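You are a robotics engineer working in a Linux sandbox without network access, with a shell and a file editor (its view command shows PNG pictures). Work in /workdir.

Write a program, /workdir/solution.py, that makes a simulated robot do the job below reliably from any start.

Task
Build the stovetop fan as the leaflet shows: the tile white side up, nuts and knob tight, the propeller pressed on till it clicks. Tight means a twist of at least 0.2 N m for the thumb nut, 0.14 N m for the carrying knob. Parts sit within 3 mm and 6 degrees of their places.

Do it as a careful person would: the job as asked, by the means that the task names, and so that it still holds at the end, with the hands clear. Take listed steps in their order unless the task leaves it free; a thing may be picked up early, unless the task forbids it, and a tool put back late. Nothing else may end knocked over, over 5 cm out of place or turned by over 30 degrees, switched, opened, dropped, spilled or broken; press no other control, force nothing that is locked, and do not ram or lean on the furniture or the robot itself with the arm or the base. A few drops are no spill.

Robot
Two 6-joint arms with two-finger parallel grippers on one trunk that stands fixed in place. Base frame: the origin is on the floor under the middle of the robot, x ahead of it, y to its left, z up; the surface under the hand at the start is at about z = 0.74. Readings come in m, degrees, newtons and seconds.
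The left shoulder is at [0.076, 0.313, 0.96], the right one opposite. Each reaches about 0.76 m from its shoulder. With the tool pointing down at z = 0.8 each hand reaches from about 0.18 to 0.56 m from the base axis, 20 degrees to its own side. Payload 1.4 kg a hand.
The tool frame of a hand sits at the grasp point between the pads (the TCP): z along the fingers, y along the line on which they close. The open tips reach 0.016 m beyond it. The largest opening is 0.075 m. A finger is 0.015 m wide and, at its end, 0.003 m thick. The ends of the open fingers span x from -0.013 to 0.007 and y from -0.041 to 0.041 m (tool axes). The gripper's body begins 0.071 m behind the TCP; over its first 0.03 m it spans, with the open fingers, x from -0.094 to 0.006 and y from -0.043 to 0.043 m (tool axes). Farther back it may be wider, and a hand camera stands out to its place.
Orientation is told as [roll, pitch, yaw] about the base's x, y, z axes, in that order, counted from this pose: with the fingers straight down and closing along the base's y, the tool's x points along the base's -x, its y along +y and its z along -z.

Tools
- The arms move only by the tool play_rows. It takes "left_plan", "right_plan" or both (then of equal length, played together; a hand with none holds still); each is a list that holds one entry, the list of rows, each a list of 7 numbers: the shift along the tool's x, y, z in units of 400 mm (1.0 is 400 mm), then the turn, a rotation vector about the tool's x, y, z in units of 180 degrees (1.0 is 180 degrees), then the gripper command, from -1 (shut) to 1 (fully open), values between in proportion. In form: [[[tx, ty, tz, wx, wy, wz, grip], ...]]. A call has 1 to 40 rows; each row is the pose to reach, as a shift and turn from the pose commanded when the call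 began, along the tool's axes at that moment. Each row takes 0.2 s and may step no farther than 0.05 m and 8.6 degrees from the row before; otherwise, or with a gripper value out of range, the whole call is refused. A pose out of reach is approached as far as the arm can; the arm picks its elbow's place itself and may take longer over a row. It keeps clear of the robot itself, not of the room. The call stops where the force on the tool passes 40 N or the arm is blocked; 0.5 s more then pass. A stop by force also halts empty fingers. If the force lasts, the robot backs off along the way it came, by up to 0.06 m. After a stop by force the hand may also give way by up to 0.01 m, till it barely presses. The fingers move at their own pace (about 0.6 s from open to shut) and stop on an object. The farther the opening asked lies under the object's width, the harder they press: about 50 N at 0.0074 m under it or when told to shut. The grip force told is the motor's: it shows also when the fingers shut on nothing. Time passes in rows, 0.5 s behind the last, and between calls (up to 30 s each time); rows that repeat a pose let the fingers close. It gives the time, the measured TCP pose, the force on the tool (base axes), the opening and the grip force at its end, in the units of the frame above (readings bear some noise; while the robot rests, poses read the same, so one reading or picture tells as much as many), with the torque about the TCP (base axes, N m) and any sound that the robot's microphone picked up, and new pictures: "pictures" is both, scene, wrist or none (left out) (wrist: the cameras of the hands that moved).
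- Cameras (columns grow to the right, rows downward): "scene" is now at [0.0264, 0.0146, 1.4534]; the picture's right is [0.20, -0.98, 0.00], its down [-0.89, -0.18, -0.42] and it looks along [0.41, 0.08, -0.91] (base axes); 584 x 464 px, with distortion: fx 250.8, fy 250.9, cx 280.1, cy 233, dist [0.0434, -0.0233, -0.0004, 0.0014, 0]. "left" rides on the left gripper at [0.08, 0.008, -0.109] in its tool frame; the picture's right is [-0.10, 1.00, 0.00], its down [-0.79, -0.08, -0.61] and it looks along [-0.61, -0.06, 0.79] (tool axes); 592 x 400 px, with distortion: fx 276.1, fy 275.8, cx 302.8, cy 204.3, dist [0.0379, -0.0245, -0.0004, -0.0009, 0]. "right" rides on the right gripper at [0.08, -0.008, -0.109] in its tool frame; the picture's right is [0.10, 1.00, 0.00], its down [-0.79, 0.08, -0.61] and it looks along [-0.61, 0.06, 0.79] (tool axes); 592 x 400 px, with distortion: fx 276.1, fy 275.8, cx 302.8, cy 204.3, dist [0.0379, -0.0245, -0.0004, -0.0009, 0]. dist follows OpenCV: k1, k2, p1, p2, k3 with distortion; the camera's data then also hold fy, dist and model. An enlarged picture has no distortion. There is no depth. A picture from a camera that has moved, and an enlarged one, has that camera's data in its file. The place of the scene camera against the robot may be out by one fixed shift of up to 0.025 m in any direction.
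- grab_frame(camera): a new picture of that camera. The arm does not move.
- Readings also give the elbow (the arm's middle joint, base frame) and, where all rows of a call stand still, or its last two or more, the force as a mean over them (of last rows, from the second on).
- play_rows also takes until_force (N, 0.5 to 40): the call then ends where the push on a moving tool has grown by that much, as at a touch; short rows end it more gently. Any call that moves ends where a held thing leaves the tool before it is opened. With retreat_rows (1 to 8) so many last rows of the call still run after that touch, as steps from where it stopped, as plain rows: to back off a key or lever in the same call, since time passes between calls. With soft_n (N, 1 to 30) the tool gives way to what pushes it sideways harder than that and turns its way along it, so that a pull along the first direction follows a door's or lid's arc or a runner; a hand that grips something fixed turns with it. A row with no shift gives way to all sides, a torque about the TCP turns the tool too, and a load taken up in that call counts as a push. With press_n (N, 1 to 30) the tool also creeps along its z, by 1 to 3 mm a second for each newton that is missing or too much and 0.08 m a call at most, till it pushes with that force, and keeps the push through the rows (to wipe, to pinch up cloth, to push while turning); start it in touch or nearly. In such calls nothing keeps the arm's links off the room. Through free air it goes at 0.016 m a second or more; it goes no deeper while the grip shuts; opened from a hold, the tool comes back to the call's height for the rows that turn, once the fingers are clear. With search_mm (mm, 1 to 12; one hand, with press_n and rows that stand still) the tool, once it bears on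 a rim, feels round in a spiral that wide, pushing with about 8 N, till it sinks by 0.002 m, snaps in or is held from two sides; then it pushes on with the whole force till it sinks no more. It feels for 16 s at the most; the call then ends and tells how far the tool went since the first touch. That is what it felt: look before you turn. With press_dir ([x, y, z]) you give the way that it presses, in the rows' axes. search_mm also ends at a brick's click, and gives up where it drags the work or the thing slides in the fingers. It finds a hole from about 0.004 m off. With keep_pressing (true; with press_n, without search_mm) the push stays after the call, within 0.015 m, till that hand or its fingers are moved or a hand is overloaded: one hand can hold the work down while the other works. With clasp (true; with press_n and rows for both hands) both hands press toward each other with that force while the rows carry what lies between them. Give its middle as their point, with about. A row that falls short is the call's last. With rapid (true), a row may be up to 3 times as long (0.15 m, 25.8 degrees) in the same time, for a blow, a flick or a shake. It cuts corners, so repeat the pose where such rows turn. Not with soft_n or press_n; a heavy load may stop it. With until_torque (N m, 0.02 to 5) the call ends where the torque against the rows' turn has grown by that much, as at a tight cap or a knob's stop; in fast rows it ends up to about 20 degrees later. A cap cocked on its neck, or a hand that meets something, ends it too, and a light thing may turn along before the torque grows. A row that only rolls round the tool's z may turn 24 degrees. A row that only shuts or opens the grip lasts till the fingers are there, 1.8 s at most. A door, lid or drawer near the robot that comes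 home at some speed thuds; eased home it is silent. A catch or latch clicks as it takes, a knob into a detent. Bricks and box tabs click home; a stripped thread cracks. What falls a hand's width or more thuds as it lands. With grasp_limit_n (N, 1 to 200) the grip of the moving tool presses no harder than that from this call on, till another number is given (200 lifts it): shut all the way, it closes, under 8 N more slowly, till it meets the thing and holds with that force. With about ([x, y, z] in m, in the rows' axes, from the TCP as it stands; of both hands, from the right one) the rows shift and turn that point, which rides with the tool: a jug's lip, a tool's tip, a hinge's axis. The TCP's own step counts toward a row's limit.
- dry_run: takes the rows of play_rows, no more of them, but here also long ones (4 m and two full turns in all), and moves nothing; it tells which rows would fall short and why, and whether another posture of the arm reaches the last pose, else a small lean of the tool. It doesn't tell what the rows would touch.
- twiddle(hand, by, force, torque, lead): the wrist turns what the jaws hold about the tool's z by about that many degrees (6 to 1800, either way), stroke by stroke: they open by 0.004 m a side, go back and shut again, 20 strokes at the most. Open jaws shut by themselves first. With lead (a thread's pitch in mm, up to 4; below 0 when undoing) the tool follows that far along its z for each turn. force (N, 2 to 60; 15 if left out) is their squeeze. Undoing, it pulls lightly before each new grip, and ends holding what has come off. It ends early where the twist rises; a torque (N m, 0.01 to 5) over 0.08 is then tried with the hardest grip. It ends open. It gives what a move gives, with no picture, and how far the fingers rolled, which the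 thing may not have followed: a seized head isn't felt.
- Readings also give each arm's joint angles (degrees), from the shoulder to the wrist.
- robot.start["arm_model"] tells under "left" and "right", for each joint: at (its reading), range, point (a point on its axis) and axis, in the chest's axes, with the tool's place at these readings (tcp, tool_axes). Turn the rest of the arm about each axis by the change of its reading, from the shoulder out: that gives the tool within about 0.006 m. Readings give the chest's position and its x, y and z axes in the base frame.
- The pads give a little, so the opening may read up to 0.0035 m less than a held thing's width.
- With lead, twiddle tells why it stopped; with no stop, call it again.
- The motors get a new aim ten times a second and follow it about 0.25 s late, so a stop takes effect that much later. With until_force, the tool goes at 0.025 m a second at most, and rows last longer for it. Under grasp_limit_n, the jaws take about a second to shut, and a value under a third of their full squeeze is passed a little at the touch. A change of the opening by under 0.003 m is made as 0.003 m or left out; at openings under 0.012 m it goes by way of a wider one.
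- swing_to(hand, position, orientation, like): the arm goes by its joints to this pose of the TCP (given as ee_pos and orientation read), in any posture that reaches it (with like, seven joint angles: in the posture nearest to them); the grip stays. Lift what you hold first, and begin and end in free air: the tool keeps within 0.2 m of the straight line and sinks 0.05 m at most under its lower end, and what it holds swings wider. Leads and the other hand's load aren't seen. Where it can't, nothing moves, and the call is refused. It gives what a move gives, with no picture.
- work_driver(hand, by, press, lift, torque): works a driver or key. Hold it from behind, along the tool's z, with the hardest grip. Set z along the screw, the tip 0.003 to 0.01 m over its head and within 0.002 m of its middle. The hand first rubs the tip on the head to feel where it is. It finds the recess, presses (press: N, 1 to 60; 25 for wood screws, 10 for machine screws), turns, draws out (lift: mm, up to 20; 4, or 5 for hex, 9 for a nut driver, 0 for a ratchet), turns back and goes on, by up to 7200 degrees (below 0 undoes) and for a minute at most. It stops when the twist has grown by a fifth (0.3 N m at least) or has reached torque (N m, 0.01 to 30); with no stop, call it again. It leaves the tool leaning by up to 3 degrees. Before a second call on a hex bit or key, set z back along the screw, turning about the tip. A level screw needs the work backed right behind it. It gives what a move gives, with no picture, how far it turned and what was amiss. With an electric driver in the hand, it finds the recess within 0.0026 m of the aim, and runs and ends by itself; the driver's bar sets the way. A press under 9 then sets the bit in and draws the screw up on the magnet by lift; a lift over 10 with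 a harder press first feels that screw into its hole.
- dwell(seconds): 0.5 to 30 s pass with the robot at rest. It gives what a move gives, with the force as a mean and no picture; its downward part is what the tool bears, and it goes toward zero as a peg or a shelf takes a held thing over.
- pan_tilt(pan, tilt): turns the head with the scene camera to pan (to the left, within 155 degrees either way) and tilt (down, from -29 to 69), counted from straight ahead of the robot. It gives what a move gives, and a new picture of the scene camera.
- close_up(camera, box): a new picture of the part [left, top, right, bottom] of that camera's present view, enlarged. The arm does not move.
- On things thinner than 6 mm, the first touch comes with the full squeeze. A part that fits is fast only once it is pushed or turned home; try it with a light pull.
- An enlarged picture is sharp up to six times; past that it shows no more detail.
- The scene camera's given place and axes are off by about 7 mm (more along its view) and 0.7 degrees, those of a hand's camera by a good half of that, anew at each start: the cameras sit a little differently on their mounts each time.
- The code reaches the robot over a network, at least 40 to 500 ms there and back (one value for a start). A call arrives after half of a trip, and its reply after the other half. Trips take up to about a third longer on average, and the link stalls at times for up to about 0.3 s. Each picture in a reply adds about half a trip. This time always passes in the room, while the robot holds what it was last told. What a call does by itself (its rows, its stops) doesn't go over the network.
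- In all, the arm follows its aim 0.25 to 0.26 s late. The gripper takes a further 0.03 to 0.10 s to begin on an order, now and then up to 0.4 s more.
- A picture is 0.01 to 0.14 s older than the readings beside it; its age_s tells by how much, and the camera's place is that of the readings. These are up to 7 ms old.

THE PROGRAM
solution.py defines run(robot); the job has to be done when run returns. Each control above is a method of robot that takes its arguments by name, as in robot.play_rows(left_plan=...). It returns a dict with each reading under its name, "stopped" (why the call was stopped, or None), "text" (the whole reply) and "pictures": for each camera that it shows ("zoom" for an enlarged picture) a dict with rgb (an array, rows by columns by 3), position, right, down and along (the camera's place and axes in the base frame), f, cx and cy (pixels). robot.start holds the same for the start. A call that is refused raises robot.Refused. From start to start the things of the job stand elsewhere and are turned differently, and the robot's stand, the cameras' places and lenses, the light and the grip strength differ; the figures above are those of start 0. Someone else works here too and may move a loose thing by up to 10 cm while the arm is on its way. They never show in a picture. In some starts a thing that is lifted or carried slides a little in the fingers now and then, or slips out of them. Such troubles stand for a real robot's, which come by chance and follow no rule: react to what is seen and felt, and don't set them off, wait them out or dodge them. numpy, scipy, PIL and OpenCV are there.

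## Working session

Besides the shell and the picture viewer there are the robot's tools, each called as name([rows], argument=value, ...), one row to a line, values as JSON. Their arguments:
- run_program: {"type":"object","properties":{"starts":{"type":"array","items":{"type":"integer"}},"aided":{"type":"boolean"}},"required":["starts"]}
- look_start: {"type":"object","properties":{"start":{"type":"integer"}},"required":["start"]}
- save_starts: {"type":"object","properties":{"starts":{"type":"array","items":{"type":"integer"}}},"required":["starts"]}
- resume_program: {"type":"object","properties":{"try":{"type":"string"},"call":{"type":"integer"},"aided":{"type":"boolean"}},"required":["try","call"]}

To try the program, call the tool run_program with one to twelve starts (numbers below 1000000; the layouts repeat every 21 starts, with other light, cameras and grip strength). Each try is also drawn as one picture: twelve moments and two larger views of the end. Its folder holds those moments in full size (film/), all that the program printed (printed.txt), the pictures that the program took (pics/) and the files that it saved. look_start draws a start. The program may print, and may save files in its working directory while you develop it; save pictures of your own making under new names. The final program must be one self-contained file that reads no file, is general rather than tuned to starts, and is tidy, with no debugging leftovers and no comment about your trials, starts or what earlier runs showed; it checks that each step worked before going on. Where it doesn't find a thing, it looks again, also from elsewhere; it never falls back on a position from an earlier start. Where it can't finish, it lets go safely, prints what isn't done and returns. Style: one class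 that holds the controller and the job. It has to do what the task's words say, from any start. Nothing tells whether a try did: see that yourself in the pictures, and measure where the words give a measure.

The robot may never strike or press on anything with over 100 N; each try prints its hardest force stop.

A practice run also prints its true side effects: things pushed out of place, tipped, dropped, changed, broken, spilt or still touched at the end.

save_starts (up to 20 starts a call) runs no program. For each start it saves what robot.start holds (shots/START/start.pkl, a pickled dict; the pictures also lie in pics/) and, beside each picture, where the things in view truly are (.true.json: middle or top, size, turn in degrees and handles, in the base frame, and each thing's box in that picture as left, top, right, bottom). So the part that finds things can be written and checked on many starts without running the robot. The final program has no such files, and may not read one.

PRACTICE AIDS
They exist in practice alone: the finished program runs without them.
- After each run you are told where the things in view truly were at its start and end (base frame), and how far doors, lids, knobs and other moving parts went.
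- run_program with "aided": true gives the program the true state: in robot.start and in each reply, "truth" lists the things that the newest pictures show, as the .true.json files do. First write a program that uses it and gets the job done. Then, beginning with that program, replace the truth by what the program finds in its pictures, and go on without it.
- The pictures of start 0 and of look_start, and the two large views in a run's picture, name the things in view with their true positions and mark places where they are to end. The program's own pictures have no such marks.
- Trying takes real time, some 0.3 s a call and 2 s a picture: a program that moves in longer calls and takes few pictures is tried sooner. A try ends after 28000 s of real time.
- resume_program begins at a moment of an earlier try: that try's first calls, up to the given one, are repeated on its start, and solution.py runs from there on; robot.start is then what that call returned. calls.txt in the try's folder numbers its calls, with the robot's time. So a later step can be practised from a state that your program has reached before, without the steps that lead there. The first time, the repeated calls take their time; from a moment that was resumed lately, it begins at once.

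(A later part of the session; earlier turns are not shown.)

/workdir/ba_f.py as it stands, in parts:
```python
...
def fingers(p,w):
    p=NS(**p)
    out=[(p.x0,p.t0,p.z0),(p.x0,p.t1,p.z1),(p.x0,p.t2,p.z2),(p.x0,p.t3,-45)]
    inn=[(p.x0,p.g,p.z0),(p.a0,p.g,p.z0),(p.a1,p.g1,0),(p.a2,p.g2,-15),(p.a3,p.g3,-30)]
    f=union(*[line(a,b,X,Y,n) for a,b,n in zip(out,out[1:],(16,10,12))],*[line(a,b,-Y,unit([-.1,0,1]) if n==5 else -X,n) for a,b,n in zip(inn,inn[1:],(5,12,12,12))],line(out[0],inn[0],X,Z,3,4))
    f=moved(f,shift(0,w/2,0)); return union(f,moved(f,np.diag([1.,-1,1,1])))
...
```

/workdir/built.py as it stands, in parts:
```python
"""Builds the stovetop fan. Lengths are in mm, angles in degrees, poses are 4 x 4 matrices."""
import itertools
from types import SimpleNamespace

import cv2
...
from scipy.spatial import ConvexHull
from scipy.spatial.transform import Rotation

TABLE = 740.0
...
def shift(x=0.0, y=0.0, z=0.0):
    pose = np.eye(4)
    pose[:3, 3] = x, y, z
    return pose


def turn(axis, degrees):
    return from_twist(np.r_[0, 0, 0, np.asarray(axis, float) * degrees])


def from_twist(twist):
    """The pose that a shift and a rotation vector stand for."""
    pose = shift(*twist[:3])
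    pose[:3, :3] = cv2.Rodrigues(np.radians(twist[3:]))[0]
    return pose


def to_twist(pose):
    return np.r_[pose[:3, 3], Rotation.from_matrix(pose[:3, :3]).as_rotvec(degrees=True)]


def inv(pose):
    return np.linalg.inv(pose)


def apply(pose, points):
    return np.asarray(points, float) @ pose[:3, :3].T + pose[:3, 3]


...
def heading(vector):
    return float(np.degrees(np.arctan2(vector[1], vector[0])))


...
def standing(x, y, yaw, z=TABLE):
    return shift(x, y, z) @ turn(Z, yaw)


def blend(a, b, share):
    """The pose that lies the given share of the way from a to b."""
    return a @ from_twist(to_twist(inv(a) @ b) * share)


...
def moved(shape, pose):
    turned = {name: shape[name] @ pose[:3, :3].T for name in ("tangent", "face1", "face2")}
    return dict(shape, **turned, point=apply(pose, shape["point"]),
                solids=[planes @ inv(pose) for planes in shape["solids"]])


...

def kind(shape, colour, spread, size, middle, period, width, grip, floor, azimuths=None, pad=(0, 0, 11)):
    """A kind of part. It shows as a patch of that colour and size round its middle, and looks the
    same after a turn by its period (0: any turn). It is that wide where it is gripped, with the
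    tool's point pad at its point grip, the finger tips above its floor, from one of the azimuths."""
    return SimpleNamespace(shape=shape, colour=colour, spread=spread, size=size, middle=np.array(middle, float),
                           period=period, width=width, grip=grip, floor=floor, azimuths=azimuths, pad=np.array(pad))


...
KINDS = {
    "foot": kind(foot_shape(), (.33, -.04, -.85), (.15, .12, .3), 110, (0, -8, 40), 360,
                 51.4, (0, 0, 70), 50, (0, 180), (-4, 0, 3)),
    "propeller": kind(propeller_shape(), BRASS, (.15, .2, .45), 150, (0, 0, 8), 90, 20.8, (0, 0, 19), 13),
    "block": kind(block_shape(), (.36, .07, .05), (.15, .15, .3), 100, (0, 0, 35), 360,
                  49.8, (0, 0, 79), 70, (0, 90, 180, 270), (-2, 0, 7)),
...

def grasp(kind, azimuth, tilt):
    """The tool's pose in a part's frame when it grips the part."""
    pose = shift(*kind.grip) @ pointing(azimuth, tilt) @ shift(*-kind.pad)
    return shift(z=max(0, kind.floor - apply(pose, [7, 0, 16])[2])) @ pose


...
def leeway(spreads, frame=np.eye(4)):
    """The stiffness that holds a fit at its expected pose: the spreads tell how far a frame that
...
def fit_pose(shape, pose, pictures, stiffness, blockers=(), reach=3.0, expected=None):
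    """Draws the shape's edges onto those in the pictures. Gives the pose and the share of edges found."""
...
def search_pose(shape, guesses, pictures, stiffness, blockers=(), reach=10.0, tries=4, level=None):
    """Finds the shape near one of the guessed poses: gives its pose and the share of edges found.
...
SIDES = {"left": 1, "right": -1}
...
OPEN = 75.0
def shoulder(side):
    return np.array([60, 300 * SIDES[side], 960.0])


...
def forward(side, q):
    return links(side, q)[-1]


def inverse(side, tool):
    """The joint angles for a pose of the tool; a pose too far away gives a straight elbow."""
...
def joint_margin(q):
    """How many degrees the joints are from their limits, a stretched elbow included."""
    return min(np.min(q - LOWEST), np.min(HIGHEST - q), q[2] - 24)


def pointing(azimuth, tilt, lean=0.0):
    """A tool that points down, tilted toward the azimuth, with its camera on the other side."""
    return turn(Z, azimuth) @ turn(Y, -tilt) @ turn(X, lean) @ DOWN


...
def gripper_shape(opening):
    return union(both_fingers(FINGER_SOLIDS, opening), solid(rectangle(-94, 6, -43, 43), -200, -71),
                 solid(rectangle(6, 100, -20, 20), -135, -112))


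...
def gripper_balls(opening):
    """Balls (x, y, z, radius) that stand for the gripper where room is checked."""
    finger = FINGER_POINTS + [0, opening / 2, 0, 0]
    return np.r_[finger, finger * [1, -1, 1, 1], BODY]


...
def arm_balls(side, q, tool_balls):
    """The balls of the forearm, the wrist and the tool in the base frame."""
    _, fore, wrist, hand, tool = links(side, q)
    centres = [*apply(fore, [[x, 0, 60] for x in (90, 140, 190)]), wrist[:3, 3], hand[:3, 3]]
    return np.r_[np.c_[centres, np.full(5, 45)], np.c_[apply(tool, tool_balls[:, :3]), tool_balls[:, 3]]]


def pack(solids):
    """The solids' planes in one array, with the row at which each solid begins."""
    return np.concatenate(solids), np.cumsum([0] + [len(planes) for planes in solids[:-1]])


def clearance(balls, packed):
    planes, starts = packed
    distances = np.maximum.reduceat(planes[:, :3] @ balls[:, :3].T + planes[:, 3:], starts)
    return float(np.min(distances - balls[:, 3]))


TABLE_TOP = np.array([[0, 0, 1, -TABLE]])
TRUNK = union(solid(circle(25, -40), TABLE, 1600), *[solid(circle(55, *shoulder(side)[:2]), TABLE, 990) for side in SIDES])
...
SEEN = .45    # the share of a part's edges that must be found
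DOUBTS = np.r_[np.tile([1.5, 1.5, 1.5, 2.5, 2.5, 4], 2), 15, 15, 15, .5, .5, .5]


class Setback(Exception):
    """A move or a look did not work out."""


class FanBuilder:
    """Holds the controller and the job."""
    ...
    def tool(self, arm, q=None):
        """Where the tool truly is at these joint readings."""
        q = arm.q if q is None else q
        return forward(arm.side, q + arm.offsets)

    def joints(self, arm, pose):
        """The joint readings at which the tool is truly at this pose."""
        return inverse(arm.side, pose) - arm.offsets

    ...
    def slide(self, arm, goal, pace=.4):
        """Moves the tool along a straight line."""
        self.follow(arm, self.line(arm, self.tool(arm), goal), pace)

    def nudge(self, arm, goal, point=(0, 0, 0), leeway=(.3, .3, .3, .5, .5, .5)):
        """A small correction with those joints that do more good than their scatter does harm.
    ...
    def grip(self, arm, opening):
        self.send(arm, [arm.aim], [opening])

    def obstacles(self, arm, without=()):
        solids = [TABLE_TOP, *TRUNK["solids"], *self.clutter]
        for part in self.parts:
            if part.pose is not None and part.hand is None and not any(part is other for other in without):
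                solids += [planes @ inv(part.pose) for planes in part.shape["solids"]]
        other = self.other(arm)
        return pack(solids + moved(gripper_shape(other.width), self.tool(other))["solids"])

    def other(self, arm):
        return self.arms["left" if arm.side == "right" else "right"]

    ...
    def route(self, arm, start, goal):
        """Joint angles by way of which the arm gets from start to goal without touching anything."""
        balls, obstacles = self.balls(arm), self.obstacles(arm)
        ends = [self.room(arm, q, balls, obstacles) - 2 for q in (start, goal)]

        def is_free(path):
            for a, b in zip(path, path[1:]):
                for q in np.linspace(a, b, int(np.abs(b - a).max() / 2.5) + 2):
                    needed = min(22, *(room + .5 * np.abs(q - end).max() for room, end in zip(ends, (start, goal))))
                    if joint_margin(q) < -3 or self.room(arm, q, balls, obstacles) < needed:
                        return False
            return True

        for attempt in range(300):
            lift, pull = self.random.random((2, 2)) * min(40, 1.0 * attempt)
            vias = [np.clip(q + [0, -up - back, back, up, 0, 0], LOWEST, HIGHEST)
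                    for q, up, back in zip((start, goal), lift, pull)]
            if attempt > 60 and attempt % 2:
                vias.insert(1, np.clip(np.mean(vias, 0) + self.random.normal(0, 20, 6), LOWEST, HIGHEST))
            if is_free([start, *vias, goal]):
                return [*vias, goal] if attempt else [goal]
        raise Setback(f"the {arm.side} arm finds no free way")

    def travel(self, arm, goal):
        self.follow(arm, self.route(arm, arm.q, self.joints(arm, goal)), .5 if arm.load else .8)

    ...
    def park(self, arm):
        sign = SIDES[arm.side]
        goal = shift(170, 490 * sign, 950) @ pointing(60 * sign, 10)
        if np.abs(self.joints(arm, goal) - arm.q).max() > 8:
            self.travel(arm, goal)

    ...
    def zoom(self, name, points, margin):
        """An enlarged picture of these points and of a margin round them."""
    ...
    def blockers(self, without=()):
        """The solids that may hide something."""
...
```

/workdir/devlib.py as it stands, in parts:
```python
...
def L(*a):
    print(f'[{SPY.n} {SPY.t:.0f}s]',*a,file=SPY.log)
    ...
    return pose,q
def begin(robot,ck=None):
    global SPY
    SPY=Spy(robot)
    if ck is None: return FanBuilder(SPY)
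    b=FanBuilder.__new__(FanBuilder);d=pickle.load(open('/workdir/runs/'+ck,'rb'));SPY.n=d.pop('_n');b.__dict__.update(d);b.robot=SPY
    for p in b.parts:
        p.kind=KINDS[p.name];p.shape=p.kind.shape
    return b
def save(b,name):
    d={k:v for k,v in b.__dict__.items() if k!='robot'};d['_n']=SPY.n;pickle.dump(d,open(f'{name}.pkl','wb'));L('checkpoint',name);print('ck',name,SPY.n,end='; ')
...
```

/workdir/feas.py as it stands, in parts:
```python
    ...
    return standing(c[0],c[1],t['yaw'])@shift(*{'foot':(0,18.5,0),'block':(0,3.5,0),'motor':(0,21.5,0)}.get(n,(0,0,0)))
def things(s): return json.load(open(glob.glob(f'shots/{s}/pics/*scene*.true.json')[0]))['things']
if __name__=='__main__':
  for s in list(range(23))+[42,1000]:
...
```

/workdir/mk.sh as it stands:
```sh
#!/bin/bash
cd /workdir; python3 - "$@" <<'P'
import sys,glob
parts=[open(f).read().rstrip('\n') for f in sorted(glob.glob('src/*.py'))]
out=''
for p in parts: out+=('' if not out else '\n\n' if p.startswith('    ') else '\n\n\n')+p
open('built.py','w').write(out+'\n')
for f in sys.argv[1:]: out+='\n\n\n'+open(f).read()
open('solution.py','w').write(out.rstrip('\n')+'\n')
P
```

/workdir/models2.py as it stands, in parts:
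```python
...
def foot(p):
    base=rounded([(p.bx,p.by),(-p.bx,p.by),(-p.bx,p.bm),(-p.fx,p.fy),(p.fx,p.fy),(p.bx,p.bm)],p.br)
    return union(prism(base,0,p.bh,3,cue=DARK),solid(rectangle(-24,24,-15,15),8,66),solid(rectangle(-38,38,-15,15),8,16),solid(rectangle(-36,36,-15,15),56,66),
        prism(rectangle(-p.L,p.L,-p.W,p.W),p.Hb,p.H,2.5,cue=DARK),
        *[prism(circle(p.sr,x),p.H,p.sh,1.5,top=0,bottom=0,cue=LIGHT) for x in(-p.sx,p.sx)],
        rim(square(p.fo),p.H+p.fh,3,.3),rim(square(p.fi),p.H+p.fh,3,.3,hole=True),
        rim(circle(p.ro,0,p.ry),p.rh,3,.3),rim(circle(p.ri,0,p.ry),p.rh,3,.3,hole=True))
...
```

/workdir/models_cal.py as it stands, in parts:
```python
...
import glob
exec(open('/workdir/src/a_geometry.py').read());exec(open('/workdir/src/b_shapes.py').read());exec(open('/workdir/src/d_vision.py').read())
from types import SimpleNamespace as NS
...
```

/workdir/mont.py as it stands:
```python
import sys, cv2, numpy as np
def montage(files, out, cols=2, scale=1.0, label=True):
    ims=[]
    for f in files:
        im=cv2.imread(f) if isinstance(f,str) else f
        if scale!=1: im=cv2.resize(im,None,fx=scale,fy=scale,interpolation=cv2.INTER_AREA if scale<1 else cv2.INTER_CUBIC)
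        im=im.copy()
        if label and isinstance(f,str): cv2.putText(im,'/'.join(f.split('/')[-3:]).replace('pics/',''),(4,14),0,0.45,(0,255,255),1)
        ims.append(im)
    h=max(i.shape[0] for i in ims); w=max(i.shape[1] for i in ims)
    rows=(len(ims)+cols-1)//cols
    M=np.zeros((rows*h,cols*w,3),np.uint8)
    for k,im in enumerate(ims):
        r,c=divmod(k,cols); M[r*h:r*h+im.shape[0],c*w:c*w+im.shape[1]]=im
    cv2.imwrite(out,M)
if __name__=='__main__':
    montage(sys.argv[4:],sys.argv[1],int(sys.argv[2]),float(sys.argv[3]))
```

```bash
cd /workdir && cat > src/m_handling.py <<'E'
    # ------------------------------------------------------------ picking up and putting down

    def usable(self, part, pose, ways, spare=4):
        """Those ways to grip the part that have room at this pose, the easiest first."""
        obstacles = self.obstacles([part], 7)
        balls, rated = gripper_balls(part.kind.opening), []
        own = pack(moved(part.shape, pose)["solids"])
        for way in ways:
            arm, hold = self.arms[way.side], pose @ grasp(part.kind, way)
            q = self.joints(arm, hold)
            margin = joint_margin(q)
            if margin > spare and joint_margin(self.joints(arm, backed(hold))) > 1:
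                placed = arm_balls(arm.side, q + arm.offsets, balls)
                if clearance(placed, obstacles) > 1.5 and clearance(placed, own) > 1.5:
                    rated.append((way.tilt + 2 * max(0, 20 - margin) + abs(q[5]) / 8 + abs(q[4] - 90) / 8, way))
        return [way for _, way in sorted(rated, key=lambda pair: pair[0])]

    def ways(self, part):
        return [Way(side, azimuth, tilt) for side in SIDES for azimuth in part.kind.azimuths
                for tilt in (0, 10, 20, 30, 35, 40, 45, 50, 55)]

    def is_vacant(self, part, pose):
        """Whether the part can stand at this pose, clear of the other parts and of the building site."""
        points = apply(pose, part.shape["point"][::8])[:, :2]
        if part is not self.foot and in_site(points):
            return False
        others = [apply(other.pose, other.shape["point"][::8])[:, :2] for other in self.parts
                  if other is not part and other.pose is not None and other.hand is None]
        return all(cdist(points, other).min() > 35 for other in others)

    def plan_hop(self, part, is_goal):
        """A way to grip the part and a place to put it, from which it can be gripped as wanted, or at
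        least more easily than now."""
        ways = self.usable(part, part.pose, self.ways(part)) or self.usable(part, part.pose, self.ways(part), 0)
        ways = [way for side in SIDES for way in [way for way in ways if way.side == side][:4]]
        spots = sorted(SPOTS, key=lambda spot: np.linalg.norm(spot - part.pose[:2, 3]))
        best = (-np.inf, None, None)
        for spot, way in itertools.product(spots, ways):
            outward = heading(spot - shoulder(way.side)[:2]) - way.azimuth
            for swing in (0, -20, 20, -40, 40, -60, 60, -80, 80):
                pose = standing(*spot, outward + swing)
                if self.is_vacant(part, pose) and self.usable(part, pose, [way], 8):
                    if is_goal(pose):
                        return way, pose
                    score = self.random.random() * 30 - np.linalg.norm(spot - SITE[:2, 3]) / 5 + abs(swing) / 4
                    best = max(best, (score, way, pose), key=lambda choice: choice[0])
        if best[1] is None:
            raise Setback(f"no hand can take the {part.name}")
        return best[1:]

    def fetch(self, part, wanted):
        """Gets the part into a hand in one of the wanted ways, with regrips on the table as needed."""
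        for _ in range(5):
            ways = self.usable(part, part.pose, wanted, 8)
            if ways:
                self.pick(part, ways[0])
                return ways[0]
            way, pose = self.plan_hop(part, lambda pose: self.usable(part, pose, wanted, 14))
            self.pick(part, way)
            self.put(part, pose)
        raise Setback(f"the {part.name} does not come to lie as needed")

    def pick(self, part, way):
        arm, kind = self.arms[way.side], part.kind
        hold = grasp(kind, way)
        self.park(self.other(arm))
        self.grip(arm, kind.opening)
        self.travel(arm, shift(z=15) @ backed(part.pose @ hold))
        for reach, goal in ((22, backed), (6, lambda pose: pose)):
            if not self.sight(part, arm.side, reach):
                raise Setback(f"the {part.name} is not where it was")
            self.slide(arm, goal(upright(part.pose) @ hold))
        for _ in range(4):
            if not self.sight(part, arm.side, 3):
                raise Setback(f"the {part.name} is not between the fingers")
            goal = upright(part.pose) @ hold
            if np.linalg.norm(goal[:3, 3] - self.tool(arm)[:3, 3]) < 1.5 or not self.nudge(arm, goal, kind.pad):
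                break
        self.grip(arm, 0)
        slip = to_twist(inv(self.tool(arm)) @ upright(part.pose) @ hold @ shift(*kind.pad)) * [1, 0, 1, 0, 1, 0]
        part.in_hand, part.hand, arm.load = from_twist(slip) @ shift(*-kind.pad) @ inv(hold), arm, part
        self.inspect(arm)
        self.slide(arm, shift(z=30) @ self.tool(arm) @ shift(z=-10))
        self.inspect(arm)

    def inspect(self, arm):
        """Checks that the hand holds its part, and finds how it sits between the fingers."""
        part = arm.load
        if not -5 < arm.width - part.kind.width < 2.5:
            raise Setback(f"the fingers do not hold the {part.name}")
        pose = self.tool(arm) @ part.in_hand
        picture = self.zoom(arm.side, apply(pose, part.shape["point"]), 6)
        pose = self.tool(arm) @ part.in_hand
        stiffness = leeway([6, .4, 6, .7, 6, 1], inv(part.in_hand) @ shift(*part.kind.pad))
        found, quality = fit_pose(part.shape, pose, [picture], stiffness, self.blockers([part]))
        if quality < SEEN:
            guesses = [pose @ inv(part.in_hand) @ turn(Y, angle) @ part.in_hand for angle in range(-20, 21, 5)]
            found, quality = search_pose(part.shape, guesses, [picture], stiffness, self.blockers([part]))
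        if quality < SEEN:
            raise Setback(f"the {part.name} does not show between the fingers")
        part.in_hand = inv(self.tool(arm)) @ found

    def put(self, part, pose):
        """Stands the held part on the table."""
        arm = part.hand
        self.travel(arm, shift(z=30) @ pose @ inv(part.in_hand))
        self.inspect(arm)
        self.slide(arm, shift(z=6) @ pose @ inv(part.in_hand))
        self.slide(arm, shift(z=-4) @ pose @ inv(part.in_hand), .1)
        self.release(arm)
        part.pose = upright(part.pose, TABLE)
        self.withdraw(arm)
        if not self.sight(part, arm.side, 10):
            raise Setback(f"the {part.name} does not stand where it was put")

    def release(self, arm):
        part = arm.load
        part.pose, part.hand, arm.load = self.tool(arm) @ part.in_hand, None, None
        self.send(arm, [arm.q] * 2)
        self.grip(arm, part.kind.opening)

    def withdraw(self, arm):
        self.slide(arm, backed(self.tool(arm)))

    def set_up_foot(self):
        """Clears the building site and stands the foot on it, facing the robot."""
        for part in self.parts[1:]:
            if part.pose is not None and in_site(apply(part.pose, part.shape["point"])):
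                way, pose = self.plan_hop(part, lambda pose: True)
                self.pick(part, way)
                self.put(part, pose)
        self.fetch(self.foot, self.usable(self.foot, SITE, self.ways(self.foot), 8))
        self.put(self.foot, SITE)
E
python3 - <<'E'
import re
def sub(f,a,b,c=1):
    s=open(f).read(); assert a in s,(f,a); open(f,'w').write(s.replace(a,b) if c==0 else s.replace(a,b,c))
sub('src/a_geometry.py','import itertools\n','import itertools\nfrom collections import namedtuple\n')
sub('src/a_geometry.py','from scipy.spatial.transform','from scipy.spatial.distance import cdist\nfrom scipy.spatial.transform')
sub('src/a_geometry.py','def blend(','''def upright(pose, z=None):
    """The pose without its tilt."""
    return standing(*pose[:2, 3], heading(pose[:3, 0]), pose[2, 3] if z is None else z)


def blend(''')
sub('src/c_parts.py','azimuths=None, pad','azimuths=range(0, 360, 15), pad')
sub('src/c_parts.py','azimuths=azimuths, pad=np.array(pad))','azimuths=azimuths, pad=np.array(pad),\n                           opening=min(75, width + 30))')
sub('src/c_parts.py','''def grasp(kind, azimuth, tilt):
    """The tool's pose in a part's frame when it grips the part."""
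    pose = shift(*kind.grip) @ pointing(azimuth, tilt) @ shift(*-kind.pad)
    return shift(z=max(0, kind.floor - apply(pose, [7, 0, 16])[2])) @ pose''','''Way = namedtuple("Way", "side azimuth tilt")    # a way to grip a part


def grasp(kind, way):
    """The tool's pose in a part's frame when it grips the part."""
    pose = shift(*kind.grip) @ pointing(way.azimuth, way.tilt) @ shift(*-kind.pad)
    return shift(z=max(0, kind.floor - apply(pose, [7, 0, 16])[2])) @ pose


def backed(tool):
    """The pose from which the tool comes to a grip."""
    return shift(z=20) @ tool @ shift(z=-20)''')
sub('src/k_motion.py','DOUBTS =','''SITE = standing(295, 0, -90)    # where the fan is built: both hands reach all of it there
SPOTS = np.array([(x, y) for x in range(260, 501, 40) for y in range(-480, 481, 40)
                  if 270 < np.hypot(x - 60, abs(y) - 300) < 460], float)    # where parts may be put down
DOUBTS =''')
sub('src/k_motion.py','class Setback','''def in_site(points):
    return bool(np.any((points[:, 0] < 385) & (np.abs(points[:, 1]) < 125)))


class Setback''')
sub('src/k_motion.py','''    def obstacles(self, arm, without=()):
        solids = [TABLE_TOP, *TRUNK["solids"], *self.clutter]
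''','''    def obstacles(self, without=(), margin=0, arm=None):
        """The table and, grown by the margin, what stands on it; for an arm, also the other hand."""
        solids = [*TRUNK["solids"], *self.clutter]
''')
sub('src/k_motion.py','''        other = self.other(arm)
        return pack(solids + moved(gripper_shape(other.width), self.tool(other))["solids"])''','''        if arm is not None:
            solids += moved(gripper_shape(self.other(arm).width), self.tool(self.other(arm)))["solids"]
        return pack([TABLE_TOP] + [planes - [0, 0, 0, margin] for planes in solids])''')
sub('src/k_motion.py','self.obstacles(arm)','self.obstacles(arm=arm)',0)
sub('src/l_looking.py','self.obstacles(arm)','self.obstacles(arm=arm)',0)
E
cat > mock.py <<'E'
import json,glob,sys,time,traceback
exec(open('built.py').read())
np.set_printoptions(precision=1,suppress=True,linewidth=200)
def truth_pose(t):
    n=t['name'].split()[-1]; c=np.array(t['centre'])*1000
    return standing(c[0],c[1],t['yaw'])@shift(*{'foot':(0,18.5,0),'block':(0,3.5,0),'motor':(0,21.5,0)}.get(n,(0,0,0)))
def things(s): return json.load(open(glob.glob(f'shots/{s}/pics/*scene*.true.json')[0]))['things']
class Mock(FanBuilder):
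    def __init__(s,start):
        s.random=np.random.default_rng(0);s.hist=[];s.rowsn=0
        s.arms={side:SimpleNamespace(side=side,offsets=np.zeros(6),opening=OPEN,width=OPEN,load=None) for side in SIDES}
        for side,a in s.arms.items():
            a.aim=a.q=inverse(side,shift(170,490*SIDES[side],950)@pointing(60*SIDES[side],10));a.mount=shift(80,0,-109)@turn(Y,-37.7)@turn(Z,90)
        s.parts=[]
        T=things(start)
        for name,kind in KINDS.items():
            for t in T:
                if t['name'].split()[-1]==name: s.parts.append(SimpleNamespace(name=name,kind=kind,shape=kind.shape,pose=truth_pose(t),hand=None,fitted=False))
        s.foot=s.parts[0];s.clutter=[]
    def send(s,arm,aims,openings=None,**o):
        arm.q=arm.aim=aims[-1];s.rowsn+=len(aims)+3
        if openings: arm.opening=arm.width=openings[-1]
    def sight(s,*a,**k): return True
    def inspect(s,arm): arm.width=arm.load.kind.width
    def pick(s,part,way): s.hist.append(f'{part.name[:3]}:{way.side[0]}{way.azimuth:.0f}/{way.tilt}');super().pick(part,way)
    def put(s,part,pose): s.hist.append(f'>({pose[0,3]:.0f},{pose[1,3]:.0f})');super().put(part,pose)
if __name__=='__main__':
  for st in map(int,sys.argv[1:]):
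    b=Mock(st);t=time.time()
    try: b.set_up_foot()
    except Setback as e: b.hist.append('!!'+str(e))
    print(st,f'{time.time()-t:.0f}s {b.rowsn*.2:.0f}s',*b.hist)
E
./mk.sh && python3 mock.py $(seq 0 20)
```

```text
0 0s 61s mot:l90/0 >(420,80) foo:r180/40 >(295,0)
1 0s 24s foo:l0/0 >(295,0)
2 0s 30s foo:r180/0 >(295,0)
3 1s 92s nut:r30/0 >(420,-120) foo:l180/45 >(380,80) foo:r180/10 >(295,0)
4 0s 27s foo:r180/10 >(295,0)
5 1s 76s spa:l0/0 >(420,120) nut:l30/10 >(420,-80) foo:r180/20 >(295,0)
6 1s 61s nut:l225/10 >(300,-160) foo:r180/0 >(295,0)
7 0s 63s foo:l180/0 >(460,80) foo:r180/45 >(295,0)
8 1s 55s nut:r120/0 >(340,-160) foo:r180/10 >(295,0)
9 0s 27s foo:r180/10 >(295,0)
10 0s 27s foo:l0/0 >(295,0)
11 1s 86s spa:l315/0 >(340,160) nut:r150/0 >(420,-80) foo:l0/30 >(295,0)
12 0s 33s foo:l0/0 >(295,0)
13 0s 64s foo:l180/0 >(340,-80) foo:r180/0 >(295,0)
14 1s 82s nut:l180/10 >(420,-80) foo:l180/10 >(420,40) foo:r180/10 >(295,0)
15 1s 54s nut:l90/0 >(420,-40) foo:l0/50 >(295,0)
16 0s 50s mot:l90/10 >(420,-40) foo:l0/0 >(295,0)
17 0s 24s til:l270/20 >(380,-160) !!no hand can take the foot
18 1s 50s nut:l120/0 >(420,40) foo:l0/50 >(295,0)
19 1s 70s til:l90/10 >(420,-80) the:l135/0 >(380,160) foo:l0/30 >(295,0)
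20 1s 117s til:l180/0 >(420,40) the:r30/0 >(420,-80) kno:l60/0 >(420,120) foo:r180/30 >(295,0)
```

```bash
cd /workdir && cat > dev_b.py <<'E'
@guarded
def run(robot):
    b=begin(robot,'012_start1/cal.pkl')
    b.set_up_foot()
    L('foot',b.foot.pose[:3,3]);save(b,'site')
    for name,side in (('spacer','left'),('motor','right'),('block','left')):
        p=next(p for p in b.parts if p.name==name)
        way,pose=b.plan_hop(p,lambda pose: abs(pose[1,3])>150)
        L(name,way,pose[:3,3]);b.pick(p,way);L('width',p.hand.width,to_twist(p.in_hand@grasp(p.kind,way)));b.put(p,pose);L('put',p.pose[:3,3],pose[:3,3])
    save(b,'end')
E
./mk.sh devlib.py dev_b.py; cat runs/012_start1/calls.txt | tail -3
```

```text
68 128.2 s close_up
69 128.8 s close_up
70 129.5 s close_up
```

resume_program(try="012_start1", call=70)

```text
start 1: the program ran to its end; ended at 164 s after 21 calls; force stops 0; side effects: none; picture: runs/013_start1/film.png
truly, at the start (base frame, m): fan foot middle [0.314, -0.025, 0.791], turned -60.0 degrees; round thermometer middle [0.57, -0.135, 0.747], turned -151.0 degrees; thermo tile middle [0.479, 0.093, 0.745], turned -38.0 degrees; finned block middle [0.587, 0.217, 0.79], turned -105.0 degrees; fan motor middle [0.453, -0.207, 0.755], turned -101.0 degrees; insulating spacer middle [0.545, 0.029, 0.745], turned 3.0 degrees; insulating spacer middle [0.477, 0.157, 0.745], turned 69.0 degrees; thumb nut middle [0.508, -0.279, 0.747], turned -176.0 degrees; thumb nut middle [0.381, -0.318, 0.747], turned 40.0 degrees; carrying knob middle [0.672, -0.027, 0.754], turned -23.0 degrees; propeller middle [0.539, -0.455, 0.755], turned 47.0 degrees
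truly, at the end (base frame, m): fan foot middle [0.288, 0.006, 0.791], turned -89.0 degrees; round thermometer middle [0.57, -0.135, 0.747], turned -151.0 degrees; thermo tile middle [0.479, 0.093, 0.745], turned -38.0 degrees; finned block middle [0.587, 0.217, 0.79], turned -105.0 degrees; fan motor middle [0.453, -0.207, 0.755], turned -101.0 degrees; insulating spacer middle [0.545, 0.029, 0.745], turned 3.0 degrees; insulating spacer middle [0.477, 0.157, 0.745], turned 69.0 degrees; thumb nut middle [0.508, -0.279, 0.747], turned -176.0 degrees; thumb nut middle [0.381, -0.318, 0.747], turned 40.0 degrees; carrying knob middle [0.672, -0.027, 0.754], turned -23.0 degrees; propeller middle [0.539, -0.455, 0.755], turned 47.0 degrees
ck site 91; EXC Setback('no hand can take the spacer')
```

```bash
cd /workdir && cat runs/013_start1/log.txt | head -30; python3 mont.py tmp/m.png 3 .7 runs/013_start1/fits/*.jpg
```

```text
[73 137s]   fit foot q=0.68 at [320.29 -23.38 739.76] yaw -60.5 tilt 0.4 d [-0.71  2.18 -0.36  0.59 -0.41  0.04]
[75 140s]   fit foot q=0.71 at [318.14 -24.62 739.44] yaw -60.7 tilt 0.5 d [ 0.01 -2.48 -0.32 -0.09 -0.09 -0.18]
[77 143s]   fit foot q=0.71 at [317.58 -24.47 739.46] yaw -60.7 tilt 0.6 d [-0.4  -0.42  0.02 -0.06 -0.02 -0.01]
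[79 145s]   fit foot q=0.70 at [317.7  -23.75 739.7 ] yaw -60.6 tilt 0.5 d [-0.57  0.46  0.25  0.02  0.08  0.09]
[81 148s]   fit foot q=0.69 at [317.97 -23.67 739.77] yaw -60.6 tilt 0.5 d [ 0.08  0.38 -0.06  0.31 -0.42 -0.2 ]
[83 151s]   fit foot q=0.71 at [312.37 -18.25 755.13] yaw -60.7 tilt 1.7 d [-0.08  0.02 -0.03 -0.03  0.05  0.03]
[85 155s]   fit foot q=0.72 at [291.63   3.23 752.12] yaw -89.9 tilt 1.3 d [ 0.13  0.07  0.26  0.14 -0.15  0.  ]
[91 164s]   fit foot q=0.73 at [295.4   -2.36 740.43] yaw -90.2 tilt 0.5 d [ 0.78 -0.41  0.43  0.39 -0.27 -0.13]
[91 164s] foot [295.4   -2.36 740.43]
[91 164s] checkpoint site
[91 164s] Traceback (most recent call last):
  File "solution.py", line 1202, in run
    try: f(robot)
         ~^^^^^^^
  File "solution.py", line 1216, in run
    way,pose=b.plan_hop(p,lambda pose: abs(pose[1,3])>150)
             ~~~~~~~~~~^^^^^^^^^^^^^^^^^^^^^^^^^^^^^^^^^^^
  File "solution.py", line 1059, in plan_hop
    raise Setback(f"no hand can take the {part.name}")
<run_path>.Setback: no hand can take the spacer
```

View /workdir/tmp/m.png

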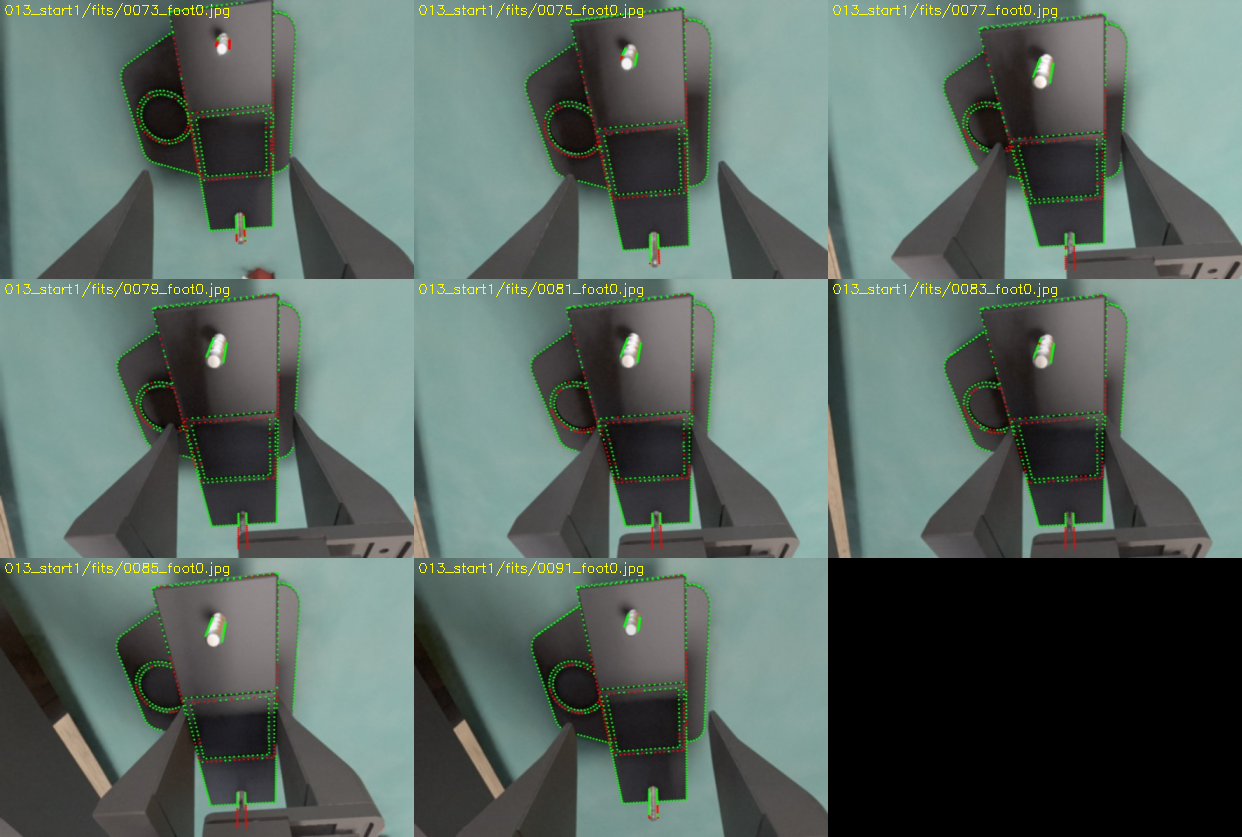

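```bash
cd /workdir && cat > ed.py <<'E'
def sub(f,a,b,c=1):
    f=f if '.' in f else next(__import__('glob').iglob(f'src/{f}_*.py'))
    s=open(f).read(); assert a in s,(f,a); open(f,'w').write(s.replace(a,b) if c==0 else s.replace(a,b,c))
def setfn(f,name,new):
    """replace the def called name (method or function) by new text"""
    import re
    f=f if '.' in f else next(__import__('glob').iglob(f'src/{f}_*.py'))
    s=open(f).read();m=re.search(r'^( *)def '+name+r'\(',s,re.M);assert m,(f,name);ind=m.group(1)
    e=re.search(r'\n+(?= {0,%d}\S)'%len(ind),s[m.end():]);end=m.end()+e.start() if e else len(s.rstrip('\n'))
    new=new.strip('\n')
    open(f,'w').write(s[:m.start()]+new+s[end:] if new else s[:m.start()].rstrip('\n')+s[end:])
E
python3 - <<'E'
from ed import *
sub('m','''        obstacles = self.obstacles([part], 7)
''','''        pose, obstacles = upright(pose, TABLE), self.obstacles([part], 7)
''')
sub('k',"if 270 < np.hypot(x - 60, abs(y) - 300) < 460]","if abs(y) > 140 and 270 < np.hypot(x - 60, abs(y) - 300) < 460]")
sub('devlib.py','def begin(','''_follow=FanBuilder.follow
def follow(s,arm,path,*a,**k):
    q0=arm.q;r=_follow(s,arm,path,*a,**k);e=arm.q-path[-1]
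    L(f'    mv {arm.side[0]} {arm.load.name if arm.load else ""} d',np.round(path[-1]-q0,1),'err',e,'mm',np.round((forward(arm.side,arm.q)-forward(arm.side,path[-1]))[:3,3],1),'F',arm.force);return r
FanBuilder.follow=follow
def begin(''')
E
./mk.sh devlib.py dev_b.py
```

```text
(no output)
```

resume_program(try="012_start1", call=70)

```text
start 1: the program ran to its end; ended at 223 s after 58 calls; force stops 0; side effects: fan motor is still touched; picture: runs/014_start1/film.png
truly, at the start (base frame, m): fan foot middle [0.314, -0.025, 0.791], turned -60.0 degrees; round thermometer middle [0.57, -0.135, 0.747], turned -151.0 degrees; thermo tile middle [0.479, 0.093, 0.745], turned -38.0 degrees; finned block middle [0.587, 0.217, 0.79], turned -105.0 degrees; fan motor middle [0.453, -0.207, 0.755], turned -101.0 degrees; insulating spacer middle [0.545, 0.029, 0.745], turned 3.0 degrees; insulating spacer middle [0.477, 0.157, 0.745], turned 69.0 degrees; thumb nut middle [0.508, -0.279, 0.747], turned -176.0 degrees; thumb nut middle [0.381, -0.318, 0.747], turned 40.0 degrees; carrying knob middle [0.672, -0.027, 0.754], turned -23.0 degrees; propeller middle [0.539, -0.455, 0.755], turned 47.0 degrees
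truly, at the end (base frame, m): fan foot middle [0.287, 0.01, 0.791], turned -89.0 degrees; round thermometer middle [0.57, -0.135, 0.747], turned -151.0 degrees; thermo tile middle [0.479, 0.093, 0.745], turned -38.0 degrees; finned block middle [0.587, 0.217, 0.79], turned -105.0 degrees; fan motor middle [0.445, -0.201, 0.78], turned -101.0 degrees; insulating spacer middle [0.477, 0.157, 0.745], turned 69.0 degrees; thumb nut middle [0.508, -0.279, 0.747], turned -176.0 degrees; thumb nut middle [0.381, -0.318, 0.747], turned 40.0 degrees; carrying knob middle [0.672, -0.027, 0.754], turned -23.0 degrees; propeller middle [0.539, -0.455, 0.755], turned 47.0 degrees; leaflet middle [0.87, -0.078, 0.873], turned -91.0 degrees
ck site 91; EXC Setback('the left arm finds no free way')
```

```bash
cd /workdir && cat runs/014_start1/log.txt | cut -c1-170
```

```text
[72 137s]     mv l  d [112.1  55.5 -52.1   7.1  -0.5  -8.7] err [ 0.75  0.67 -0.88  0.63 -0.56  0.12] mm [-5.3 -4.9 -1.1] F [-0.2  0.  -0.5]
[73 137s]   fit foot q=0.70 at [320.34 -23.09 739.79] yaw -60.4 tilt 0.4 d [-0.94  2.37 -0.33  0.62 -0.37  0.14]
[74 140s]     mv l  d [-0.6 -0.1  3.4 -3.7  1.1 -0. ] err [-0.02  0.1   0.12  0.24  0.14 -0.01] mm [-0.7  1.8 -1. ] F [-0.9  0.9 -0.7]
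[75 140s]   fit foot q=0.71 at [318.43 -24.27 739.56] yaw -60.6 tilt 0.5 d [ 0.08 -2.24 -0.22 -0.16 -0.1  -0.19]
[76 143s]     mv l  d [ 0.3  2.6  4.4 -7.5 -0.1 -0. ] err [-0.12  0.04  0.23 -0.09 -0.01 -0.  ] mm [-0.   1.3 -1.2] F [ 0.2 -1.   0. ]
[77 143s]   fit foot q=0.71 at [317.72 -24.74 739.56] yaw -60.7 tilt 0.6 d [ 0.06 -0.86 -0.    0.07 -0.07 -0.14]
[78 145s]     mv l  d [ 0.   0.  -0.3  0.2 -0.5 -0.2] err [-0.03  0.01 -0.12  0.29 -0.06 -0.31] mm [-0.1  0.6  0.5] F [ 1.5 -0.1  0. ]
[79 145s]   fit foot q=0.70 at [317.65 -24.27 739.74] yaw -60.7 tilt 0.5 d [-0.44  0.18  0.19 -0.02  0.03  0.05]
[81 148s]   fit foot q=0.70 at [317.74 -23.82 739.66] yaw -60.6 tilt 0.5 d [ 0.04  0.83  0.23  0.64 -0.45  0.12]
[82 150s]     mv l foot d [-0.  -2.7 -4.6  7.3  0.  -0. ] err [ 0.16  2.63  1.3  -1.86  0.03 -0.07] mm [ -3.5   2.7 -24.2] F [ 0.6  0.2 -7.2]
[83 150s]   fit foot q=0.70 at [312.49 -18.96 755.51] yaw -60.8 tilt 1.6 d [ 0.02 -0.04  0.04 -0.    0.   -0.02]
[84 154s]     mv l foot d [  3.1 -10.5  14.6  -5.5   0.5 -26.1] err [ 0.06  2.15  0.92 -1.79  0.2   0.21] mm [ -1.4   2.1 -17.9] F [ 0.2 -0.9 -6.2]
[85 154s]   fit foot q=0.73 at [292.54   3.29 752.16] yaw -89.8 tilt 1.0 d [ 0.28  0.03  0.22  0.1  -0.31  0.04]
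[86 156s]     mv l foot d [ 0.   0.2  1.  -2.2  0.  -0.2] err [ 0.04  0.43  0.68 -0.5   0.08  0.23] mm [-1.9  2.5 -5.3] F [-1.9  2.5 -1.7]
[87 158s]     mv l foot d [-0.   0.5  0.2 -1.3 -0.1 -0.2] err [-0.13 -0.52 -0.07  0.97  0.05  0.16] mm [-0.7  2.6  4.1] F [-1.5  1.   2.9]
[90 163s]     mv l  d [ 0.  -3.2 -4.3  7.5 -0.   0. ] err [ 0.06  0.27  0.34 -0.11 -0.   -0.04] mm [-1.4  1.3 -3. ] F [ 0.2 -0.4 -0.3]
[91 163s]   fit foot q=0.74 at [294.51   2.04 740.38] yaw -89.8 tilt 0.5 d [ 0.92  0.4   0.38  0.41 -0.24 -0.09]
[91 163s] foot [294.51   2.04 740.38]
[91 163s] checkpoint site
[91 163s] spacer Way(side='left', azimuth=330, tilt=20) [380. 160. 740.]
[93 170s]     mv l  d [-24.8  23.7 -34.6 -11.4  -1.8  30.3] err [ 0.07 -0.43  0.61 -0.16  0.09 -0.42] mm [-1.1  0.5  0.9] F [0.7 0.4 0.4]
[94 170s]   fit spacer q=0.86 at [535.88  17.65 739.51] yaw -4.3 tilt 0.8 d [ 1.35  0.07  0.26 -0.39 -0.73  0.81]
[95 172s]     mv l  d [-0.   1.5  0.8 -2.4  0.3  1.1] err [ 0.08 -0.21  0.55 -0.25  0.11  0.13] mm [-1.2  0.1 -0.7] F [-4.7  2.9  0.3]
[96 172s]   fit spacer q=0.86 at [535.34  17.64 739.14] yaw -4.8 tilt 1.1 d [-0.53 -0.05 -0.36 -0.12 -0.32 -0.52]
[97 175s]     mv l  d [-0.   5.3 -1.5 -3.9 -0.2 -0.6] err [-0.08 -0.22  0.26  0.05 -0.1  -0.09] mm [-0.4  0.9  0.6] F [-1.   2.3  0.1]
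[98 175s]   fit spacer q=0.85 at [534.94  18.5  739.43] yaw -5.9 tilt 1.4 d [-0.47  0.82  0.31 -0.1  -0.27 -1.11]
[100 177s]   fit spacer q=0.84 at [535.46  17.8  738.89] yaw -4.8 tilt 1.8 d [ 0.56 -0.37 -0.56 -0.92 -1.58 -0.  ]
[101 179s]     mv l spacer d [-0.  -4.1 -1.   5.1 -0.  -0. ] err [-0.01 -0.04  0.57 -0.33 -0.03 -0.07] mm [-1.   0.7 -2.3] F [-3.4  1.7 -1.1]
[102 179s]   fit spacer q=0.80 at [532.17  20.   775.54] yaw -4.8 tilt 2.0 d [ 0.33 -0.21 -0.3  -0.17 -0.26 -0.  ]
[102 179s] width 20.7 [ 0.15 -0.05  1.39  0.03 -2.22 -0.  ]
[103 186s]     mv l spacer d [ -6.9 -39.6  72.  -30.6   1.5   4.1] err [0.1  0.3  0.09 0.17 0.27 0.  ] mm [-2.   1.  -2.2] F [ 1.  -0.8 -1.3]
[104 186s]   fit spacer q=0.84 at [377.96 161.38 767.74] yaw 6.4 tilt 0.7 d [-0.1   0.07  0.09  0.05  0.14 -0.  ]
[105 189s]     mv l spacer d [-0.   3.5  1.4 -5.6 -0.2  0. ] err [-0.01  0.2   0.18  0.35  0.04 -0.01] mm [-3.1  1.6 -2.1] F [ 0.7 -0.6  0.3]
[106 191s]     mv l spacer d [ 0.   1.5  0.2 -2.5 -0.   0. ] err [-0.07 -0.54  0.23  0.43 -0.   -0.05] mm [-1.3  1.1  2. ] F [-2.3 -0.3  2.3]
[109 196s]     mv l  d [ 0.  -7.4 -0.6  7.9  0.   0. ] err [ 0.01 -0.38  0.35 -0.07  0.1   0.01] mm [-0.9  0.6  0.8] F [ 0.8 -0.8  0.5]
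[110 196s]   fit spacer q=0.86 at [379.14 161.67 738.67] yaw 6.0 tilt 0.7 d [ 0.57  0.52 -1.33 -0.15 -0.68 -0.43]
[110 196s] put [379.14 161.67 738.67] [380. 160. 740.]
[110 196s] motor Way(side='left', azimuth=90, tilt=50) [ 460. -240.  740.]
[112 204s]     mv l  d [ 38.2  48.4 -79.5  11.6  35.5  37.2] err [ 0.04 -0.25  1.54 -0.71 -0.8  -0.57] mm [-3.4  1.5 -6.5] F [ 0.8 -1.4 -0.4]
[113 204s]   fit motor q=0.84 at [ 462.9  -223.41  745.85] yaw -101.3 tilt 1.0 d [ 0.21  2.71  5.42 -0.26 -0.95  0.84]
[114 206s]     mv l  d [-0.   2.2 -3.   0.5  1.4  1.3] err [-0.02 -0.03  0.03  0.11 -0.36  0.  ] mm [-0.7 -0.2 -0.5] F [ 0.6 -3.5 -0.8]
[115 206s]   fit motor q=0.85 at [ 461.35 -223.8   745.93] yaw -101.3 tilt 0.9 d [ 0.69 -1.44  0.06  0.31 -0.01  0.02]
[116 210s]     mv l  d [-0.9  7.4 -7.4 -0.7 -0.2 -1. ] err [ 0.07 -1.37  2.02 -1.11  0.   -0.28] mm [-0.7 -0.1  4.3] F [-0.8  1.6 -0.3]
[117 210s]   fit motor q=0.81 at [ 460.59 -223.5   745.45] yaw -101.4 tilt 1.1 d [-0.15 -0.81 -0.48  0.1  -0.24 -0.08]
[118 212s]     mv l  d [ 0.   0.   1.1 -1.   0.   0.2] err [ 0.04 -0.22  0.94 -0.05  0.06  0.09] mm [-1.8  2.5 -3.4] F [ 0.2 -0.1  0.4]
[119 212s]   fit motor q=0.85 at [ 461.85 -223.71  746.27] yaw -101.9 tilt 1.8 d [-0.03  1.28  0.83  1.56  0.1  -0.55]
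[120 214s]     mv l  d [ 0.   0.  -0.5 -0.5  0.  -1.1] err [ 0.06 -0.21  1.03 -0.46  0.11  0.06] mm [-1.4  1.6 -3.2] F [ 3.2 -4.5  0.2]
[121 214s]   fit motor q=0.83 at [ 461.33 -223.66  746.19] yaw -102.3 tilt 1.2 d [ 0.06 -0.52 -0.07 -0.7   0.05 -0.39]
[122 216s]     mv l  d [ 0.   0.  -0.5  0.   0.  -0.3] err [ 0.01  0.01  0.52 -0.06  0.11 -0.13] mm [-0.9  2.  -3.2] F [ 1.  -3.3 -0.4]
[123 216s]   fit motor q=0.84 at [ 461.99 -223.59  746.49] yaw -102.5 tilt 1.9 d [-0.2   0.63  0.29  0.79 -0.06 -0.18]
[124 218s]     mv l  d [ 0.   0.  -0.5  0.   0.  -0.2] err [ 0.01 -0.29  0.79 -0.43  0.02 -0.29] mm [-0.4  1.  -0.9] F [ 2.5 -4.5 -0.5]
[126 220s]   fit motor q=0.82 at [ 462.74 -223.16  746.09] yaw -102.0 tilt 0.6 d [ 0.27  0.04 -0.76  0.36 -1.12  0.45]
[127 223s]     mv l motor d [ 0.6 -5.7  3.   3.   0.4  0.6] err [-0.1   0.39  1.29 -0.64 -0.29 -0.07] mm [ -1.6   3.8 -11.4] F [ 1.  -3.1 -1.3]
[128 223s]   fit motor q=0.86 at [ 453.94 -216.89  770.75] yaw -102.0 tilt 0.5 d [-0.04 -0.38  0.01  0.09 -0.07  0.06]
[128 223s] width 29.6 [-0.26 -0.01 -0.37  0.37  0.18 -1.24]
[128 223s] Traceback (most recent call last):
  File "solution.py", line 1207, in run
    try: f(robot)
         ~^^^^^^^
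  File "solution.py", line 1222, in run
    L(name,way,pose[:3,3]);b.pick(p,way);L('width',p.hand.width,to_twist(p.in_hand@grasp(p.kind,way)));b.put(p,pose);L('put',p.pose[:3,3],pose[:3,3])
                                                                                                       ~~~~~^^^^^^^^
  File "solution.py", line 1117, in put
    self.travel(arm, shift(z=30) @ pose @ inv(part.in_hand))
    ~~~~~~~~~~~^^^^^^^^^^^^^^^^^^^^^^^^^^^^^^^^^^^^^^^^^^^^^
  File "solution.py", line 843, in travel
    self.follow(arm, self.route(arm, arm.q, self.joints(arm, goal)), .5 if arm.load else .8)
                     ~~~~~~~~~~^^^^^^^^^^^^^^^^^^^^^^^^^^^^^^^^^^^^
  File "solution.py", line 840, in route
    raise Setback(f"the {arm.side} arm finds no free way")
<run_path>.Setback: the left arm finds no free way
```

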